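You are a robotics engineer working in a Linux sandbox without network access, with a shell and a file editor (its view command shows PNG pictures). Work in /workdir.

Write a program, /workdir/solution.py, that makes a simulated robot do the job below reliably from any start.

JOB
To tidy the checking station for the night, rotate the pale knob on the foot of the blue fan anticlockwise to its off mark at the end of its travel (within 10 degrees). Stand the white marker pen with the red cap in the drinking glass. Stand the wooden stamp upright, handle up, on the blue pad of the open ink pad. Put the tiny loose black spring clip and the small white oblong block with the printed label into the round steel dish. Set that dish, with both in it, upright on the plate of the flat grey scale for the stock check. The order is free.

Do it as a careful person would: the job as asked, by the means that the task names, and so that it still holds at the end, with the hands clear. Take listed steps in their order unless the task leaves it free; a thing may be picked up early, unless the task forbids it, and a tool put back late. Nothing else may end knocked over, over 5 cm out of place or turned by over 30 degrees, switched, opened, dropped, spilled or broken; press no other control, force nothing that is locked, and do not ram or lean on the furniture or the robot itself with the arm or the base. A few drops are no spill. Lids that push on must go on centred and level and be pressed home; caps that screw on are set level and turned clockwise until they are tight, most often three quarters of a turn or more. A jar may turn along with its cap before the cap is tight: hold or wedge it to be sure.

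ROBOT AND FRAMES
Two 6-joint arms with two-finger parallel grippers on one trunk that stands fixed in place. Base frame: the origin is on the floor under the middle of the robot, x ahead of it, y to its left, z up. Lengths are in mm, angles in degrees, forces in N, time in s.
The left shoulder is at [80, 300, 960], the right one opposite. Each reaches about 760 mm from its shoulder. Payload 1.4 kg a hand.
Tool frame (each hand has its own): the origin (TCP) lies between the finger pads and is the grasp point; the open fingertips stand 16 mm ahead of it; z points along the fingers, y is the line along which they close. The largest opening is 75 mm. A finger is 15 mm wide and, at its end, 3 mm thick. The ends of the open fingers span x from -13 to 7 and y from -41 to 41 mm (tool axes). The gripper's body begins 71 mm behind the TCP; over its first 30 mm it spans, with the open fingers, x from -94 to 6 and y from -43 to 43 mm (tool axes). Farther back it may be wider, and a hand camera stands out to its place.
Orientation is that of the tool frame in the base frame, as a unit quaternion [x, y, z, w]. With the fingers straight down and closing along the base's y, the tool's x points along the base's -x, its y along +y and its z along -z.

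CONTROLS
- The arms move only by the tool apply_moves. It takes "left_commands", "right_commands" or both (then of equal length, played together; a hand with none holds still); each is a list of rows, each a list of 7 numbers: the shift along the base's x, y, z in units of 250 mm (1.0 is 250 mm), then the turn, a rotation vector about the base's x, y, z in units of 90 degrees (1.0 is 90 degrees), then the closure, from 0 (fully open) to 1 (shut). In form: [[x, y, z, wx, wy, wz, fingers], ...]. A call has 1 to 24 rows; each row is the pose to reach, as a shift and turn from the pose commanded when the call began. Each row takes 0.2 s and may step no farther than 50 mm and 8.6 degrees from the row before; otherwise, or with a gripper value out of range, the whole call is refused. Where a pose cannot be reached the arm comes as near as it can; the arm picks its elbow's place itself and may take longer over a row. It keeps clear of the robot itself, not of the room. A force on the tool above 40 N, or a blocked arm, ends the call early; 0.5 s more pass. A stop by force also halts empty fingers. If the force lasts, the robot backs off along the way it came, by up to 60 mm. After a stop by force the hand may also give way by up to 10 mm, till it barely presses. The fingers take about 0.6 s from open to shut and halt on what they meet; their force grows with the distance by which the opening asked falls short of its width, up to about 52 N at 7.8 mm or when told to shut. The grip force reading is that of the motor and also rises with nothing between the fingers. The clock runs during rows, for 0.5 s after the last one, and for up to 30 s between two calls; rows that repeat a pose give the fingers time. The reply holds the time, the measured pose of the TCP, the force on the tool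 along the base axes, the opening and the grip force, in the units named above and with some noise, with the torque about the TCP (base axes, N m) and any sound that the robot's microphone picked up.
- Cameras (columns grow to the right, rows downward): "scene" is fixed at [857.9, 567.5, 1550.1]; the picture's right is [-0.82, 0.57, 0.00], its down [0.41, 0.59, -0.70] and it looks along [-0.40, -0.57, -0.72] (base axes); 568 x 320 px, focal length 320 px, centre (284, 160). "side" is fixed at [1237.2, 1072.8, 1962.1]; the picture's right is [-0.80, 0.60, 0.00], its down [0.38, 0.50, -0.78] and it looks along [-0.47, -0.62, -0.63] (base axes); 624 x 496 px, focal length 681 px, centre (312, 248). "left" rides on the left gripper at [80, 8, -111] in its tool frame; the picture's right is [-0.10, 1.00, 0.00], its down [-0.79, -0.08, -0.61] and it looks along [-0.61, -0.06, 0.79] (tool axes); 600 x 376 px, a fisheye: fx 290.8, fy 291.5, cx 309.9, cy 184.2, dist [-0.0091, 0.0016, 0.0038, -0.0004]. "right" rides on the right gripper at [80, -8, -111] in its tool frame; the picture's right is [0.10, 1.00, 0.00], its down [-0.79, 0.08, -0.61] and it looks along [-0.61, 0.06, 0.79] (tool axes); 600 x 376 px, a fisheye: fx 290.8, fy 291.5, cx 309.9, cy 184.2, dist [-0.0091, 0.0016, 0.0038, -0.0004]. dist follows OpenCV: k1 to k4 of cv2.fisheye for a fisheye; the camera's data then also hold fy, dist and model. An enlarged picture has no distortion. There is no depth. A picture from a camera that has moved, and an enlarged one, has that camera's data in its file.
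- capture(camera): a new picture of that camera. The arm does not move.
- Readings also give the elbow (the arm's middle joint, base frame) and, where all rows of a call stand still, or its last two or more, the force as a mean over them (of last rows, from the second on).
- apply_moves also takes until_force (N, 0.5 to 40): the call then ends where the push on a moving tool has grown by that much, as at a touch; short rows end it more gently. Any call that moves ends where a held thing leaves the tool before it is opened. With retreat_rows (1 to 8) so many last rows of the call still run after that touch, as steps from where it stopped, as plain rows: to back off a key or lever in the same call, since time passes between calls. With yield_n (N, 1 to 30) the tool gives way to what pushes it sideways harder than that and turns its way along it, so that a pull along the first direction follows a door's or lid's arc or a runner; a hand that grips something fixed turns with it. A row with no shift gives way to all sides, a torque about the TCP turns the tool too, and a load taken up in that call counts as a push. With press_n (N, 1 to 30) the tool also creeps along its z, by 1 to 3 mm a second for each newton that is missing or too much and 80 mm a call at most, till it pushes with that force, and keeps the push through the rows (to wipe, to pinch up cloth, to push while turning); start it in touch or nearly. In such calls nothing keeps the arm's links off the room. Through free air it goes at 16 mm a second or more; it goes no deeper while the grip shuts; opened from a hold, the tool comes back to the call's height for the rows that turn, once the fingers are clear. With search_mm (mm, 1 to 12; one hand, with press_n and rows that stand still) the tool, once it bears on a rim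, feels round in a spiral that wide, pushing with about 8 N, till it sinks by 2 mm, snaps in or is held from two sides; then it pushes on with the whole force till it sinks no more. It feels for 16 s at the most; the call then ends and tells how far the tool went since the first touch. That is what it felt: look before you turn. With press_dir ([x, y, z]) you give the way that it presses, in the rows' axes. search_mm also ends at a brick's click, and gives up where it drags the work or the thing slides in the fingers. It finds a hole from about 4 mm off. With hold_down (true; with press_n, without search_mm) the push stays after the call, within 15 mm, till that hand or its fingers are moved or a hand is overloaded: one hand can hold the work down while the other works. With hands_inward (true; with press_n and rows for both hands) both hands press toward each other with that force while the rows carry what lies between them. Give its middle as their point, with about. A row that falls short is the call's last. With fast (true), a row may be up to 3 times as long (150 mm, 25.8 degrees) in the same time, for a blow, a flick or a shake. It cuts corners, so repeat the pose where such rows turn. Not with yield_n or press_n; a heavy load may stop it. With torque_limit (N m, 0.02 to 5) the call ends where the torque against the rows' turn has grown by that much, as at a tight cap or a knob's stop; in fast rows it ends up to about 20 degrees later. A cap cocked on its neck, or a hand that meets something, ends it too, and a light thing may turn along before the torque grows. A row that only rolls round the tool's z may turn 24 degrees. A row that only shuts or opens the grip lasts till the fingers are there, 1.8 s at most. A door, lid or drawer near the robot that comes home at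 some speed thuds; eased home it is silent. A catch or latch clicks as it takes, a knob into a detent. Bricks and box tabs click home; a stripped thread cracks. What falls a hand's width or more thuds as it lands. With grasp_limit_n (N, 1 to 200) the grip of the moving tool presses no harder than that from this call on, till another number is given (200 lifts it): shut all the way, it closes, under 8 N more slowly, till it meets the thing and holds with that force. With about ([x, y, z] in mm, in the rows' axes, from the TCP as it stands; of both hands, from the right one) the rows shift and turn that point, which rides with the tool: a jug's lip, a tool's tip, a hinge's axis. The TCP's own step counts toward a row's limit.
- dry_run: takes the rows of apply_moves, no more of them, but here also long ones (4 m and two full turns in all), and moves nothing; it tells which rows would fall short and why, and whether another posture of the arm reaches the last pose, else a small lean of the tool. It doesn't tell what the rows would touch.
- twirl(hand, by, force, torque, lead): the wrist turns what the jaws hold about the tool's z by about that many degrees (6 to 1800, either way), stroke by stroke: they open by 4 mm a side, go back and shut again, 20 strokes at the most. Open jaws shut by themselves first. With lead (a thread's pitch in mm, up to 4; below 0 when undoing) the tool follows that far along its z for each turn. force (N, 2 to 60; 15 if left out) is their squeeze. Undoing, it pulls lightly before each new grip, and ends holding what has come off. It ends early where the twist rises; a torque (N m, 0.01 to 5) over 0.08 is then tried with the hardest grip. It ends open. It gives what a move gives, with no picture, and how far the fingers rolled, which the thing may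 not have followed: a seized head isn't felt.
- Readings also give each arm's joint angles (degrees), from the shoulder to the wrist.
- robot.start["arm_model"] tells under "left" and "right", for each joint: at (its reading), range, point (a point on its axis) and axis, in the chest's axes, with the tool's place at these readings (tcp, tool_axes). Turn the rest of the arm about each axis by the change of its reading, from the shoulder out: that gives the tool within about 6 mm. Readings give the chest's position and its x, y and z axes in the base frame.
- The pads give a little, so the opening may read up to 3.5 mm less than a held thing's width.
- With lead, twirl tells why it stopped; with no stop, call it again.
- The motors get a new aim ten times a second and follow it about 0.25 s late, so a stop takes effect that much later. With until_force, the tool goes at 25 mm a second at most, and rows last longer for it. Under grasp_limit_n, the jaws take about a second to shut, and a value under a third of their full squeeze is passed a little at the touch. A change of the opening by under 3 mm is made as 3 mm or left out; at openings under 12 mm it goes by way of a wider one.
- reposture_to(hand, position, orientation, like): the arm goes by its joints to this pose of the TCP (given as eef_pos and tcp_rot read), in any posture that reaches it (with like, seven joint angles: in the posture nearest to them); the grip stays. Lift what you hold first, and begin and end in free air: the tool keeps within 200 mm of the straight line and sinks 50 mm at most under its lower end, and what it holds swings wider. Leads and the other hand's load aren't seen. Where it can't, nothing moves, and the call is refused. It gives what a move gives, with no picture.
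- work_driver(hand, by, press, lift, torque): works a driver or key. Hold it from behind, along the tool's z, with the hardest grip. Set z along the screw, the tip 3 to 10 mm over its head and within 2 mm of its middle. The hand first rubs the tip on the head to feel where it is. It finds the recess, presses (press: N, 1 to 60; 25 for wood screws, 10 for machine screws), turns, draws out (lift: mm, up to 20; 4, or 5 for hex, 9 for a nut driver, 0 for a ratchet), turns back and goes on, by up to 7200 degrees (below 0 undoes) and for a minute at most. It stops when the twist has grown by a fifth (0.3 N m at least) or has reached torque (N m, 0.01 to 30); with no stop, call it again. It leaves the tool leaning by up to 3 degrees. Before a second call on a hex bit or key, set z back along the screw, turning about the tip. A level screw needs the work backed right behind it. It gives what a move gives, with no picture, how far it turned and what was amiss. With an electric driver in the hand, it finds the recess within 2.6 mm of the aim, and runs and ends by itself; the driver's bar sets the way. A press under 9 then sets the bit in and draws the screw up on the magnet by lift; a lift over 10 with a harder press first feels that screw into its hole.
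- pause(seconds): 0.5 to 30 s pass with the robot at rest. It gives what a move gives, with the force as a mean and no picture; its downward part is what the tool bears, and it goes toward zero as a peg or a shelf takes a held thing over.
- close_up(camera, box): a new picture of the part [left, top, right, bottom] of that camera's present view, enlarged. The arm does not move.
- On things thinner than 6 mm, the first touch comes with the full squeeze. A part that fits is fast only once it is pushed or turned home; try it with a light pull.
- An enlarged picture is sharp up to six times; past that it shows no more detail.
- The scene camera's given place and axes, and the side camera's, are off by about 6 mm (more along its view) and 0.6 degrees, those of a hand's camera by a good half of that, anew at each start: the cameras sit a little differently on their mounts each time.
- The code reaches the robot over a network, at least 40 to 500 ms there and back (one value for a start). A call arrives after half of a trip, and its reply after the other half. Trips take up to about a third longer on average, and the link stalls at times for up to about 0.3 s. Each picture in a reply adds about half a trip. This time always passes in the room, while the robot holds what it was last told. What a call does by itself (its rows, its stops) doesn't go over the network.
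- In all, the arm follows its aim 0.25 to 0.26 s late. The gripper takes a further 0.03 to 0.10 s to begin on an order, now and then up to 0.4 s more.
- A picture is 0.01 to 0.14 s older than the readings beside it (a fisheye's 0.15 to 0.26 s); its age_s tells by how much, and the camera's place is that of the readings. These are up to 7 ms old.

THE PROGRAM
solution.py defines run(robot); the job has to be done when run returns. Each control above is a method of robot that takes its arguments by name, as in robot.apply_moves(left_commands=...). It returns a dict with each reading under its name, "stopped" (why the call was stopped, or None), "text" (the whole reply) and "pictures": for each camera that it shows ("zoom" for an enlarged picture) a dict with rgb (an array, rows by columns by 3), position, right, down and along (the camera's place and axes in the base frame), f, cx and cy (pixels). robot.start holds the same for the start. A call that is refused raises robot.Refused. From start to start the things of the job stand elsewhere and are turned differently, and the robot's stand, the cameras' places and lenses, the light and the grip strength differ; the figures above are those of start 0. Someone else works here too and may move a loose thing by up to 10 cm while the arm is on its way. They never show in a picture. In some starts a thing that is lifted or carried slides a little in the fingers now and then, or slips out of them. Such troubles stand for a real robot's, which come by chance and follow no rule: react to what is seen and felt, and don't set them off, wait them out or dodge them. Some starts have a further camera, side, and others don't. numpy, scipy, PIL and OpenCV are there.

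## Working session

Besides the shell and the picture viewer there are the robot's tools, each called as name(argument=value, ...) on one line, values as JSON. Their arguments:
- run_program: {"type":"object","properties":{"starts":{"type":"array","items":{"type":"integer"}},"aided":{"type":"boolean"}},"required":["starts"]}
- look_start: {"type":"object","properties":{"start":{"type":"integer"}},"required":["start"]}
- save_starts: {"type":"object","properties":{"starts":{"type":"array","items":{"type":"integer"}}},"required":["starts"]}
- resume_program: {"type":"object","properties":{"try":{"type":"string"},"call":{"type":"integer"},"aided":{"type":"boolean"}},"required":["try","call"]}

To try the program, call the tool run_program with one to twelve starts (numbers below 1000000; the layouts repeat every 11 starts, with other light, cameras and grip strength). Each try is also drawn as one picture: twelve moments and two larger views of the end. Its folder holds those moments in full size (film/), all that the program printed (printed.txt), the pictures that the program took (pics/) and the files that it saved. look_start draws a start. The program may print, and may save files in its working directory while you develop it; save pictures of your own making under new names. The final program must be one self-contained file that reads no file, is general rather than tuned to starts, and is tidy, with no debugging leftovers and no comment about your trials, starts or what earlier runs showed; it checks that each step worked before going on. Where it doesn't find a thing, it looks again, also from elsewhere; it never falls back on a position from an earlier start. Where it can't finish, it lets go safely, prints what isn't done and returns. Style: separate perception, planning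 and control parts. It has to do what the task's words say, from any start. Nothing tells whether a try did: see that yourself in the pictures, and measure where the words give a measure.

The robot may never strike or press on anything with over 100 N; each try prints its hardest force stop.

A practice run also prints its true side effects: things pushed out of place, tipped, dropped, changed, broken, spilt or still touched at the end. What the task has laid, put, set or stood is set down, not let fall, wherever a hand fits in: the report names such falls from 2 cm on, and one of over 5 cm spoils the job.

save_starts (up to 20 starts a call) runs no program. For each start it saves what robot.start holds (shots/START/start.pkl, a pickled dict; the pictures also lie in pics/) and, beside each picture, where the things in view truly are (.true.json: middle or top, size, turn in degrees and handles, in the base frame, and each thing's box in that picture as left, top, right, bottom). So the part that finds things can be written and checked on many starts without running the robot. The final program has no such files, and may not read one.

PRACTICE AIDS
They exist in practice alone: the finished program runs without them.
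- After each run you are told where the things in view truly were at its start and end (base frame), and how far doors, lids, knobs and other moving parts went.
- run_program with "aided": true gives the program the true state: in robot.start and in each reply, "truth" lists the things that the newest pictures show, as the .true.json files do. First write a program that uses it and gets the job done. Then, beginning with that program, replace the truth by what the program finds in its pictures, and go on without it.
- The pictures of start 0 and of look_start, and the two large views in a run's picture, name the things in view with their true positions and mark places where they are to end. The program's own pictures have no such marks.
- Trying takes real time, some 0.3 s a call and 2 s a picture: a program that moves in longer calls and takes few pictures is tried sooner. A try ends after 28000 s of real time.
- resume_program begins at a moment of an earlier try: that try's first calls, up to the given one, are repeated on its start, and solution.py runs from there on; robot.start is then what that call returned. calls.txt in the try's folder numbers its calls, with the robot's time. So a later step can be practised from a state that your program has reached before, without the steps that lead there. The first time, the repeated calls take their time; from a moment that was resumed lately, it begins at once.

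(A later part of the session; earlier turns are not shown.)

```bash
cd /workdir && cat src/a_geometry.py src/b_cameras.py
```

```text
"""Tidy the checking station: fan off, pen in the glass, stamp on its pad, parts in the dish, dish on the scale.

The parts of this file, in order: geometry and the robot's model, perception (cameras, self-calibration,
finding things), planning (obstacles, grasps, routes), control (the hands) and the job itself.
Lengths are in mm and angles in radians. Poses are 4 x 4 matrices in the base frame.
"""
import copy
import itertools
from dataclasses import dataclass, field
from functools import cached_property

import cv2
import numpy as np
from scipy.spatial import ConvexHull
from scipy.spatial.transform import Rotation

BENCH = 760.0
SIDES = ("left", "right")
FULL_OPENING = 75.0
X, Y, Z = np.eye(3)
DEG = np.pi / 180


class Trouble(Exception):
    """A step cannot go on as planned."""


# ======================================================================================================
# Geometry and the robot's model
# ======================================================================================================

def unit(vectors):
    return vectors / (np.linalg.norm(vectors, axis=-1, keepdims=True) + 1e-12)


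def shift(offset):
    offset = np.asarray(offset, float)
    pose = np.tile(np.eye(4), offset.shape[:-1] + (1, 1))
    pose[..., :3, 3] = offset
    return pose


def twist(vector):
    """The turn by a rotation vector, as a pose."""
    vector = np.asarray(vector, float)
    pose = np.tile(np.eye(4), vector.shape[:-1] + (1, 1))
    pose[..., :3, :3] = Rotation.from_rotvec(vector.reshape(-1, 3)).as_matrix().reshape(vector.shape + (3,))
    return pose


def turn(axis, angle):
    return twist(np.asarray(angle, float)[..., None] * axis)


def rotation_between(start, end):
    """The rotation vector, in base axes, that turns one pose's axes into the other's."""
    change = end[..., :3, :3] @ np.swapaxes(start[..., :3, :3], -1, -2)
    return Rotation.from_matrix(change.reshape(-1, 3, 3)).as_rotvec().reshape(change.shape[:-1])


def apply(pose, points):
    """Points (n x 3) moved by a pose, or by each of many."""
    return points @ np.swapaxes(pose[..., :3, :3], -1, -2) + pose[..., None, :3, 3]


def inverse(pose):
    return np.linalg.inv(pose)


def moved(pose, offset):
    return shift(offset) @ pose


def standing(x, y, z, yaw=0.0):
    return shift([x, y, z]) @ turn(Z, yaw)


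def yaw_of(pose):
    return np.arctan2(pose[..., 1, 0], pose[..., 0, 0])


def heading(yaw):
    return np.stack([np.cos(yaw), np.sin(yaw), np.zeros_like(yaw)], -1)


def wrap(angle, period=2 * np.pi):
    return (angle + period / 2) % period - period / 2


def between(start, end, shares):
    """Poses on the straight way from one pose to another."""
    shares = np.asarray(shares, float)[:, None]
    poses = twist(shares * rotation_between(start, end)) @ start
    poses[:, :3, 3] = start[:3, 3] + shares * (end[:3, 3] - start[:3, 3])
    return poses


def tool_axes(yaw, pitch, roll=0.0):
    """Fingers that lean from straight down by pitch toward the heading yaw, rolled about themselves."""
    return turn(Z, yaw) @ turn(Y, np.pi - np.asarray(pitch)) @ turn(Z, roll)


def combinations(*ranges):
    """One flat array for each range, which together run through all their combinations."""
    return [grid.ravel() for grid in np.meshgrid(*ranges, indexing="ij")]


def degrees(first, last, step):
    return np.arange(first, last + step / 2, step) * DEG


def box_corners(low, high):
    return np.array(list(itertools.product(*zip(low, high))), float)


def circle(radius, height, count=36):
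    return radius * heading(np.arange(count) * 2 * np.pi / count) + height * Z


class Chain:
    """An arm's kinematics: a turning base, three joints in one plane, and a wrist whose axes meet."""

    SQUARE = np.radians([0, 0, 90, 0, 90, 0])
    PLAIN_AXES = np.array([Z, Y, Y, Y, Z, X])
    MASSES = np.array([0, 1.4, 1.0, 0.45, 0.4, 0.7])

    def __init__(self, model, chest):
        self.base = np.eye(4)
        self.live = [i for i, axis in enumerate(model["axis"]) if any(axis)]
        self.limits = np.radians(model["range"])[self.live]
        self.points = np.array(model["point"])[self.live] + chest
        self.axes = unit(np.array(model["axis"], float)[self.live])
        tool = shift(np.add(model["tcp"], chest))
        tool[:3, :3] = np.transpose(model["tool_axes"])
        links = self.links(2 * self.SQUARE - np.radians(model["at"])[self.live])
        self.points = apply(links, self.points[:, None])[:, 0]
        self.axes = np.round(np.einsum("jab,jb->ja", links[:, :3, :3], self.axes))
        self.tool = links[5] @ tool
        self.tool[:3, :3] = np.round(self.tool[:3, :3])
        self.points[:, 1] = self.tool[1, 3] = self.points[0, 1]
        self.wrist = np.array([self.points[4, 0], self.points[0, 1], self.points[5, 2]])
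        self.centres = np.vstack([(self.points[:4] + self.points[1:5]) / 2, self.points[5],
                                  apply(self.tool, np.array([[-35, 0, -90]]))])

    def links(self, joints):
        """How each link has moved since the square posture."""
        motion, links = self.base, []
        for j, (point, axis) in enumerate(zip(self.points, self.axes)):
            motion = motion @ shift(point) @ turn(axis, joints[..., j] - self.SQUARE[j]) @ shift(-point)
            links.append(motion)
        return np.stack(links, -3)

    def forward(self, joints):
        return self.links(joints)[..., 5, :, :] @ self.tool

    def solve(self, pose):
        """The joints for tool poses, and the room left to the nearest joint limit (below 0: out of reach)."""
        motion = inverse(self.base) @ pose @ inverse(self.tool)
        wrist = apply(motion, self.wrist[None])[..., 0, :] - self.points[0]
        swing = np.arctan2(wrist[..., 1], wrist[..., 0])
        m = turn(Z, -swing) @ motion
        pitch = np.arctan2(-m[..., 2, 0], m[..., 0, 0])
        shoulder, upper, fore = np.diff(self.points[:4], axis=0)
        hand = self.wrist[0] - self.points[3, 0]
        out = np.hypot(wrist[..., 0], wrist[..., 1]) - hand * np.cos(pitch) - shoulder[0]
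        up = wrist[..., 2] + hand * np.sin(pitch) - shoulder[2]
        a, b = np.linalg.norm(upper), np.linalg.norm(fore)
        cosine = (out ** 2 + up ** 2 - a ** 2 - b ** 2) / (2 * a * b)
        bend = np.arccos(np.clip(cosine, -1, 1))
        lean = np.arctan2(out, up) - np.arctan2(b * np.sin(bend), a + b * np.cos(bend))
        elbow = bend - np.arctan2(fore[0], fore[2])
        plain = np.stack([swing, lean, elbow, wrap(pitch - lean - elbow), np.arcsin(np.clip(m[..., 1, 0], -1, 1)),
                          np.arctan2(-m[..., 1, 2], m[..., 1, 1])], -1)
        joints = self.SQUARE + plain * np.sum(self.axes * self.PLAIN_AXES, -1)
        room = np.minimum(joints - self.limits[:, 0], self.limits[:, 1] - joints).min(-1)
        return joints, np.minimum(room, (bend - 12 * DEG) / 2)

    def jacobian(self, joints, point):
        """How a point riding on the tool shifts (rows 0 to 2) and turns (3 to 5) with each joint."""
        links = self.links(joints)
        axes = np.einsum("...jab,jb->...ja", links[..., :3, :3], self.axes)
        levers = point[..., None, :] - apply(links, self.points[:, None])[..., 0, :]
        return np.swapaxes(np.concatenate(np.broadcast_arrays(np.cross(axes, levers), axes), -1), -1, -2)

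    def weight(self, joints):
        """The torque (N m) of the arm's own weight on each joint."""
        centres = apply(self.links(joints), self.centres[:, None])[..., 0, :]
        lifts = self.jacobian(joints[..., None, :], centres)[..., 2, :]
        return -9.81e-3 * np.sum(lifts * self.MASSES[:, None] * np.tri(6), -2)


FINGER_SLICES = ((16, -7, 3), (6, -17, 5), (-5, -27, 7), (-18, -40, 13), (-31, -52, 18), (-44, -65, 24),
                 (-57, -96, 31), (-72, -98, 32))
PALM_SLICES = ((-68, -98, 10, 50), (-80, -98, 10, 50), (-93, -98, 10, 50), (-94, -74, -14, 30), (-120, -74, -14, 30))
FINGER_EDGE = 6.0


def gripper_slices(opening):
    """Both fingers and the palm, each as a row of rectangles across the tool's z."""
    fingers = [np.array([box_corners((back, side * opening / 2, z), (FINGER_EDGE, side * (opening / 2 + thick), z))[::2]
                         for z, back, thick in FINGER_SLICES]) for side in (-1, 1)]
    palm = np.array([box_corners((low, -half, z), (high, half, z))[::2] for z, low, high, half in PALM_SLICES])
    return fingers + [palm]


def finger_points(opening, reach=-75):
    """Points along the edges and faces of both fingers, back to the depth reach."""
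    points = []
    for slices in gripper_slices(opening)[:2]:
        slices = np.concatenate([slices, (slices[:-1] + slices[1:])[:5] / 2])
        for corners in slices[slices[:, 0, 2] >= reach]:
            for share in np.linspace(0, 1, 2 + int((corners[2, 0] - corners[0, 0]) / 25)):
                points.extend(corners[:2] + share * (corners[2:] - corners[:2]))
    return np.array(points)


class Body:
    """An arm's bulk, as balls on its links."""

    def __init__(self, chain, lens):
        self.chain = chain
        cube = apply(lens, box_corners((-9, -9, -22), (9, 9, -4)))
        stalk = np.linspace((-10, 0, -121), cube.mean(0), 7)
        palm = np.array(list(itertools.product((-86, -58, -30, -2), (-38, -13, 13, 38), (-81,))))
        motor = np.linspace((-44, 0, -110), (-44, 0, -185), 4)
        self.on_tool = self.balls((cube, 4), (stalk, 6), (palm, 14), (np.array([[-84, 0, -102]]), 18), (motor, 32))
        joints = chain.points
        self.on_links = {1: self.balls((np.linspace(joints[1], joints[2], 6), 42)),
                         2: self.balls((np.linspace(joints[2], joints[3], 6), 42)),
                         3: self.balls((chain.wrist + np.outer((48, 75), Z), 40))}

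    @staticmethod
    def balls(*groups):
        return (np.vstack([centres for centres, _ in groups]),
                np.concatenate([np.full(len(centres), float(radius)) for centres, radius in groups]))

    def bulk(self, joints):
        """The centres and radii of the balls of everything but the fingers."""
        links = self.chain.links(joints)
        groups = [(links[..., 5, :, :] @ self.chain.tool, self.on_tool)]
        groups += [(links[..., link, :, :], balls) for link, balls in self.on_links.items()]
        return (np.concatenate([apply(pose, centres) for pose, (centres, _) in groups], -2),
                np.concatenate([radii for _, (_, radii) in groups]))


# ======================================================================================================
# Perception: cameras and self-calibration
# ======================================================================================================

def camera_pose(picture):
    pose = shift(picture["position"])
    axes = np.transpose([picture["right"], picture["down"], picture["along"]])
    pose[:3, :3] = Rotation.from_matrix(axes).as_matrix()
    return pose


def blur(image, sigma):
    return cv2.GaussianBlur(image, (0, 0), sigma)


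def sample(image, pixels):
    """An image's values at an array (rows x columns x 2) of pixel positions; 0 outside of it."""
    return cv2.remap(image, np.clip(pixels, -9e3, 9e3).astype(np.float32), None, cv2.INTER_LINEAR)


def fill_hull(image, pixels, value):
    cv2.fillConvexPoly(image, cv2.convexHull(np.clip(pixels, -3e3, 3e3).round().astype(np.int32)), value)


def square(size):
    return np.ones((size, size), np.uint8)


def bench_wood(rgb):
    """Which pixels have the bench's brown."""
    red, green, blue = cv2.split(np.log(blur(rgb.astype(np.float32), 1.0) + 4))
    return (red - green > 0.13) & (red - green < 0.6) & (green - blue > 0.06) & (green - blue < 0.6) & (red > 3.5)


@dataclass
class Grid:
    """Square cells over a rectangle of the base frame's plan; rows run along x."""

    low: np.ndarray
    high: np.ndarray
    cell: float

    @property
    def shape(self):
        return tuple(np.ceil((self.high - self.low) / self.cell).astype(int))

    def places(self, cells):
        return self.low + self.cell * np.asarray(cells, float)

    def pixels(self, points):
        return ((points[..., :2] - self.low) / self.cell)[..., ::-1]


@dataclass(eq=False)
class Station:
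    """A place from which pictures were taken: as read, and as best known."""

    read: np.ndarray
    pose: np.ndarray
    side: str = None
    joints: np.ndarray = None
    drift: np.ndarray = None


class Balance:
    """Takes a camera's brightness and colour cast out of its pictures, by the colour that it sees the bench in."""

    WOOD = np.array([0, 0.21, 0.2])

    def __init__(self):
        self.offset = np.zeros(3, np.float32)

    def tints(self, rgb):
        """Log brightness over that of the wood, log red over green and log green over blue."""
        mix = np.array([[1 / 3, 1, 0], [1 / 3, -1, 1], [1 / 3, 0, -1]], np.float32)
        return np.log(rgb.astype(np.float32) + 4) @ mix - self.offset

    def learn(self, views):
        grid, wood = Grid(np.array([340.0, -300.0]), np.array([780.0, 450.0]), 5.0), []
        for view in views:
            pixels, coarseness = view.plan_pixels(grid, BENCH)
            seen = (sample(view.clear * bench_wood(view.rgb), pixels) > 0.99) & (coarseness < 4)
            wood.append(sample(view.rgb, pixels)[seen])
        self.offset += np.median(self.tints(np.vstack(wood)), 0) - self.WOOD


class View:
    """A picture, with its lens and the station that it was taken from."""

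    def __init__(self, picture, station, balance):
        self.balance = balance
        self.rgb = np.ascontiguousarray(picture["rgb"][..., :3], np.uint8)
        self.station = station
        self.focal = np.array([picture["f"], picture.get("fy", picture["f"])])
        self.centre = np.array([picture["cx"], picture["cy"]]) - 0.5
        self.bend = np.array(picture["dist"]) if picture.get("model") == "fisheye" else None
        self.size = np.array(self.rgb.shape[1::-1])
        self.clear = cv2.erode((self.rgb.max(-1) > 0).astype(np.float32), square(5), borderValue=0)

    @property
    def place(self):
        return self.station.pose[:3, 3]

    def tints(self, pixels, stride):
        """The balanced tints at pixel positions that lie about stride pixels apart."""
        return self.balance.tints(sample(blur(self.rgb, max(0.45 * stride, 0.6)), pixels))

    def shows(self, corners):
        """The share of a box, given by its corners, that is in plain view."""
        points = np.vstack([corners, (corners + corners.mean(0)) / 2])
        return sample(self.clear, self.project(points)[None]).mean()

    def stretch(self, angle):
        return 1 + angle ** 2 * np.polyval(self.bend[::-1], angle ** 2)

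    def project(self, points):
        local = (points - self.place) @ self.station.pose[:3, :3]
        if self.bend is None:
            return local[..., :2] / np.maximum(local[..., 2:], 1.0) * self.focal + self.centre
        angle = np.minimum(np.arctan2(np.linalg.norm(local[..., :2], axis=-1, keepdims=True), local[..., 2:]), 2.0)
        return unit(local[..., :2]) * angle * self.stretch(angle) * self.focal + self.centre

    def rays(self, pixels):
        """The directions, in the camera's own axes, that pixels look along."""
        flat = (pixels - self.centre) / self.focal
        if self.bend is None:
            return unit(np.concatenate([flat, np.ones_like(flat[..., :1])], -1))
        angle = radius = np.linalg.norm(flat, axis=-1, keepdims=True)
        for _ in range(5):
            angle = radius / self.stretch(angle)
        return np.concatenate([unit(flat) * np.sin(angle), np.cos(angle)], -1)

    def plan_pixels(self, grid, height):
        """Where the cells of a grid at some height lie in the picture, and how many mm a pixel spans there."""
        stride = 4
        rows, columns = grid.shape
        spans = [np.arange(-1, count // stride + 2) * stride + (stride - 1) / 2 for count in grid.shape]
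        places = grid.places(np.stack(np.meshgrid(*spans, indexing="ij"), -1))
        points = np.dstack([places, np.full(places.shape[:2], height)])
        grain = np.sum((points - self.place) ** 2, -1) / max(self.place[2] - height, 1.0) / self.focal[0]
        coarse = np.dstack([self.project(points), grain]).astype(np.float32)
        fine = cv2.resize(coarse, None, fx=stride, fy=stride)[stride:stride + rows, stride:stride + columns]
        return fine[..., :2], fine[..., 2]

    def hide_balls(self, centres, radii):
        distances = np.linalg.norm(centres - self.place, axis=-1)
        ahead = (centres - self.place) @ self.station.pose[:3, 2] > 0.3 * distances
        sizes = 1.15 * self.focal[0] * (radii + 4) / distances
        for pixel, size in zip(self.project(centres[ahead]), sizes[ahead]):
            cv2.circle(self.clear, tuple(int(p) for p in pixel), int(size) + 1, 0, -1)

    def hide_hulls(self, hulls, margin):
        """Marks convex bodies as standing in the way, with a margin in mm."""
        for hull in hulls:
            if np.min((hull - self.place) @ self.station.pose[:3, 2]) > 5:
                grown = hull[:, None] + apply(self.station.pose, circle(margin, 0, 8)) - self.place
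                fill_hull(self.clear, self.project(grown.reshape(-1, 3)), 0)


class ArmErrors:
    """How an arm and its camera truly stand, against what the motors read.

    Each joint is off by a constant, gives under its load and has some play. The camera sits a little off its mount,
    and so does the arm's base.
    """

    USUAL = np.r_[np.radians([[0] * 6, [0, 0.03, 0.12, 0.15, 0.1, 0.12], [-0.12, 0, 0, 0, -0.06, 0]]).ravel(),
                  np.zeros(9), np.radians([0, -0.9, 0])]
    SPREAD = np.r_[np.radians([[1.2, 0.6, 0.7, 2.5, 2.2, 3], [0.01, 0.03, 0.08, 0.15, 0.12, 0.1],
                               [0.03, 0.01, 0.01, 0.02, 0.04, 0.04]]).ravel(),
                   2.5, 2.5, 3, np.radians([0.35] * 3), 2, 2, 2, np.radians([0.3, 0.4, 0.1])]

    def __init__(self, nominal, lens):
        self.nominal, self.chain, self.lens = nominal, copy.copy(nominal), lens
        self.values = np.zeros(len(self.USUAL))
        self.change(self.USUAL)
        self.sightings = []

    def change(self, step):
        self.values += step
        foot = self.chain.points[0]
        self.chain.base = shift(foot + self.values[24:27]) @ twist(self.values[27:]) @ shift(-foot)

    def causes(self, joints, drift):
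        return np.stack(np.broadcast_arrays(1.0, self.nominal.weight(joints), drift), -2)

    def deviation(self, joints, drift):
        """True minus read joint angles; drift is the way that each joint last moved."""
        return np.sum(self.values[:18].reshape(3, 6) * self.causes(joints, drift), -2)

    def mount(self):
        return self.lens @ shift(self.values[18:21]) @ twist(self.values[21:24])

    def camera(self, station):
        """The camera's pose at a station, and how it changes with the values."""
        joints = station.joints + self.deviation(station.joints, station.drift)
        tool = self.chain.forward(joints) @ inverse(self.nominal.forward(station.joints)) @ station.read @ inverse(self.lens)
        pose = tool @ self.mount()
        by_joint = self.chain.jacobian(joints, pose[:3, 3])
        by_base = np.eye(6)
        by_base[:3, 3:] = np.cross(np.eye(3), pose[:3, 3] - self.chain.points[0]).T
        slopes = [by_joint * cause for cause in self.causes(station.joints, station.drift)]
        return pose, np.hstack(slopes + [np.kron(np.eye(2), pose[:3, :3]), by_base])

    def fingertip_misses(self):
        """How far (mm) each fingertip lies beside the ray that it was seen along, and the slopes of that."""
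        for ray, tip in self.sightings:
            local = apply(inverse(self.mount()), tip[None])[0]
            across = np.eye(3) - np.outer(ray, ray)
            slopes = np.zeros((3, len(self.values)))
            slopes[:, 18:24] = np.c_[-across, across @ np.cross(np.eye(3), local)]
            yield across @ local, slopes


FINGERTIP = np.array([5.5, 1.5, 15.5])


def find_fingertips(views, lens, opening):
    """The rays to both fingertips, from pictures of the same dark fingers over different backgrounds."""
    view, sightings = views[0], []
    brightest = blur(np.max([other.rgb.mean(-1) for other in views], 0).astype(np.float32), 1.0)
    to_base = view.station.pose @ inverse(lens)
    for side in (-1, 1):
        tip = (FINGERTIP + opening / 2 * Y) * (1, side, 1)
        around = np.array([(0, 0, 0), (-10, side * 2, -22), (9, 0, 9), (5, -12, 5), (5, 12, 5)])
        end, root, *outside = view.project(apply(to_base, tip + around))
        scale = view.focal[0] / np.linalg.norm(tip - lens[:3, 3])
        dark, *lights = sample(blur(brightest, 2.0), np.array([[root, *outside]]))[0]
        light = min(lights)
        labels = cv2.connectedComponents((brightest < (dark + light) / 2).astype(np.uint8))[1]
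        column, row = np.clip(root.astype(int), 0, view.size - 1)
        pixels = np.argwhere((labels == labels[row, column]) & (labels > 0))[:, ::-1]
        pixels = pixels[np.linalg.norm(pixels - end, axis=-1) < 14 * scale]
        if light > 1.3 * dark and len(pixels):
            pixel = pixels[pixels[:, 1] <= pixels[:, 1].min() + 0.6 * scale].mean(0)
            if np.linalg.norm(pixel - end) < 10 * scale:
                sightings.append((view.rays(pixel), tip))
    return sightings


class Calibration:
    """Finds the true poses of cameras and arms by laying all pictures of the bench's grain over each other."""

    GRID = Grid(np.array([220.0, -620.0]), np.array([940.0, 680.0]), 1.5)
    PATCH = 13
    FIXED_SPREAD = np.r_[20, 20, 10, np.radians([0.8, 0.8, 1.2])]
    HAND_SPREAD = np.r_[0.5, 0.5, 0.5, np.radians([0.08] * 3)]

    def __init__(self, errors):
        self.errors = errors
        self.stations = []
        self.grains = {}
        self.ties = {}

    def grain(self, view):
        """The wood's grain seen from above, where it is seen well, and the camera pose that this assumes."""
        wood = cv2.morphologyEx(bench_wood(view.rgb).astype(np.uint8), cv2.MORPH_CLOSE, square(3))
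        pixels, coarseness = view.plan_pixels(self.GRID, BENCH)
        seen = (sample(cv2.erode(wood, square(5)) * view.clear, pixels) > 0.99) & (coarseness < 3.2)
        shade = np.log(view.rgb[..., :2].mean(-1, dtype=np.float32) + 10)
        if seen.any():
            shade = blur(shade, float(np.clip(0.6 / np.median(coarseness[seen]), 0.3, 3)))
        weight = seen.astype(np.float32)
        shade = sample(shade, pixels) * weight
        fine, broad = (blur(shade, sigma) / (blur(weight, sigma) + 1e-6) for sigma in (0.8, 4))
        band = (fine - broad) * weight
        band = band / (np.sqrt(blur(band * band, 5)) + 0.004)
        return np.clip(band * 30, -127, 127).astype(np.int8), seen, view.station.pose.copy()

    def match(self, first, second, search):
        """Pairs of rays, one from each view, to the same spots of the bench."""
        (image, seen, pose), (other, other_seen, other_pose) = self.grains[first], self.grains[second]
        half, reach = self.PATCH, int(search / self.GRID.cell) + 1
        cover = cv2.blur((seen & other_seen).astype(np.float32), (2 * half + 1,) * 2)
        image, other = image.astype(np.float32), np.pad(other, reach).astype(np.float32)
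        stride = 11 if (cover > 0.75).sum() < 25000 else 18
        found = []
        for i, j in np.argwhere(cover[half:-half:stride, half:-half:stride] > 0.75) * stride:
            window = other[i:i + 2 * (half + reach) + 1, j:j + 2 * (half + reach) + 1]
            fit = cv2.matchTemplate(window, image[i:i + 2 * half + 1, j:j + 2 * half + 1], cv2.TM_CCOEFF_NORMED)
            u, v = np.unravel_index(fit.argmax(), fit.shape)
            if fit[u, v] > 0.45 and 0 < min(u, v) and max(u, v) < 2 * reach:
                du, dv = ((a - c) / (2 * (a - 2 * b + c) - 1e-9) for a, b, c in (fit[u - 1:u + 2, v], fit[u, v - 1:v + 2]))
                found.append([(i + half, j + half), (i + half + u + du - reach, j + half + v + dv - reach)])
        if len(found) < 7:
            return None
        here, there = (np.ascontiguousarray(self.GRID.places(cells)) for cells in np.swapaxes(found, 0, 1))
        warp, good = cv2.estimateAffine2D(here, there, ransacReprojThreshold=1.3 + search / 25)
        if warp is None or good.sum() < 7 or np.abs(warp[:, :2] - np.eye(2)).max() > 0.03 + search / 200:
            return None
        return [unit((np.insert(places[good[:, 0] > 0], 2, BENCH, 1) - at[:3, 3]) @ at[:3, :3])
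                for places, at in ((here, pose), (there, other_pose))]

    def tie(self, view, search, most=6):
        """Ties a view to those others that share the most of the bench with it."""
        seen = self.grains[view][1][::4, ::4]
        shared = {other: np.sum(seen & grain[1][::4, ::4]) for other, grain in self.grains.items()
                  if other.station is not view.station}
        for other in sorted(shared, key=shared.get, reverse=True)[:most]:
            rays = self.match(view, other, search) if shared[other] > 120 else None
            self.ties.pop((other, view), None)
            self.ties.pop((view, other), None)
            if rays:
                self.ties[view, other] = rays

    def add(self, views, searches):
        """Takes in new views, with one round of matching for each search radius."""
        for view in views:
            if view.station not in self.stations:
                self.stations.append(view.station)
        for search in searches:
            for view in views:
                self.grains[view] = self.grain(view)
            for view in views:
                self.tie(view, search)
            self.adjust(search)

    @staticmethod
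    def bench_spots(station, rays):
        """Where rays meet the bench, and how those spots move with the camera."""
        rays = rays @ station.pose[:3, :3].T
        reach = rays * (BENCH - station.pose[2, 3]) / rays[:, 2:]
        by_shift = np.concatenate([np.tile(np.eye(2), (len(rays), 1, 1)), -rays[:, :2, None] / rays[:, 2:, None]], 2)
        return (station.pose[:3, 3] + reach)[:, :2], np.concatenate([by_shift, np.cross(reach[:, None], by_shift)], 2)

    def equations(self, tolerance):
        """Weighted residuals, each with its slopes and the unknowns (stations, then arms) that they belong to."""
        count = len(ArmErrors.USUAL)
        at = {station: 6 * i + np.arange(6) for i, station in enumerate(self.stations)}
        at.update({side: 6 * len(self.stations) + count * i + np.arange(count) for i, side in enumerate(SIDES)})
        for views, rays in self.ties.items():
            (here, slope), (there, other_slope) = (self.bench_spots(v.station, r) for v, r in zip(views, rays))
            weight = 1 / np.sqrt(1 + np.sum((here - there) ** 2, -1, keepdims=True) / tolerance ** 2) / 0.9
            slopes = np.concatenate([slope, -other_slope], 2) * weight[..., None]
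            yield ((here - there) * weight).ravel(), slopes.reshape(-1, 12), np.r_[at[views[0].station], at[views[1].station]]
        latest = {station.side: station for station in self.stations}
        for station in self.stations:
            if station.side:
                expected, slopes = self.errors[station.side].camera(station)
                spread = self.HAND_SPREAD * (0.3 if station is latest[station.side] else 1)
                slopes, unknowns = np.c_[np.eye(6), -slopes], np.r_[at[station], at[station.side]]
            else:
                expected, spread, slopes, unknowns = station.read, self.FIXED_SPREAD, np.eye(6), at[station]
            miss = np.r_[station.pose[:3, 3] - expected[:3, 3], rotation_between(expected, station.pose)]
            spread = spread * np.sqrt(1 + np.sum((miss / spread) ** 2) / (5 + 10 * tolerance) ** 2)
            yield miss / spread, slopes / spread[:, None], unknowns
        for side, errors in self.errors.items():
            yield (errors.values - errors.USUAL) / errors.SPREAD, np.diag(1 / errors.SPREAD), at[side]
            for miss, slopes in errors.fingertip_misses():
                yield miss / 0.25, slopes / 0.25, at[side]

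    def adjust(self, search):
        """Robust least squares over all stations and both arms' errors."""
        size = 6 * len(self.stations) + 2 * len(ArmErrors.USUAL)
        for tolerance in np.geomspace(search / 2, 0.5, 4 + int(search / 5)):
            normal, gradient = np.zeros((size, size)), np.zeros(size)
            for residuals, slopes, unknowns in self.equations(tolerance):
                normal[np.ix_(unknowns, unknowns)] += slopes.T @ slopes
                gradient[unknowns] += slopes.T @ residuals
            step = -np.linalg.solve(normal, gradient)
            for station, change in zip(self.stations, step.reshape(-1, 6)):
                station.pose = shift(station.pose[:3, 3] + change[:3]) @ twist(change[3:]) @ shift(-station.pose[:3, 3]) @ station.pose
            for side, change in zip(SIDES, step[6 * len(self.stations):].reshape(2, -1)):
                self.errors[side].change(change)

    def support(self, station):
        """How many spots of the bench agree with a station's pose."""
        count = 0
        for views, rays in self.ties.items():
            if station in (views[0].station, views[1].station):
                here, there = (self.bench_spots(v.station, r)[0] for v, r in zip(views, rays))
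                count += np.sum(np.linalg.norm(here - there, axis=-1) < 1.0)
        return count
```

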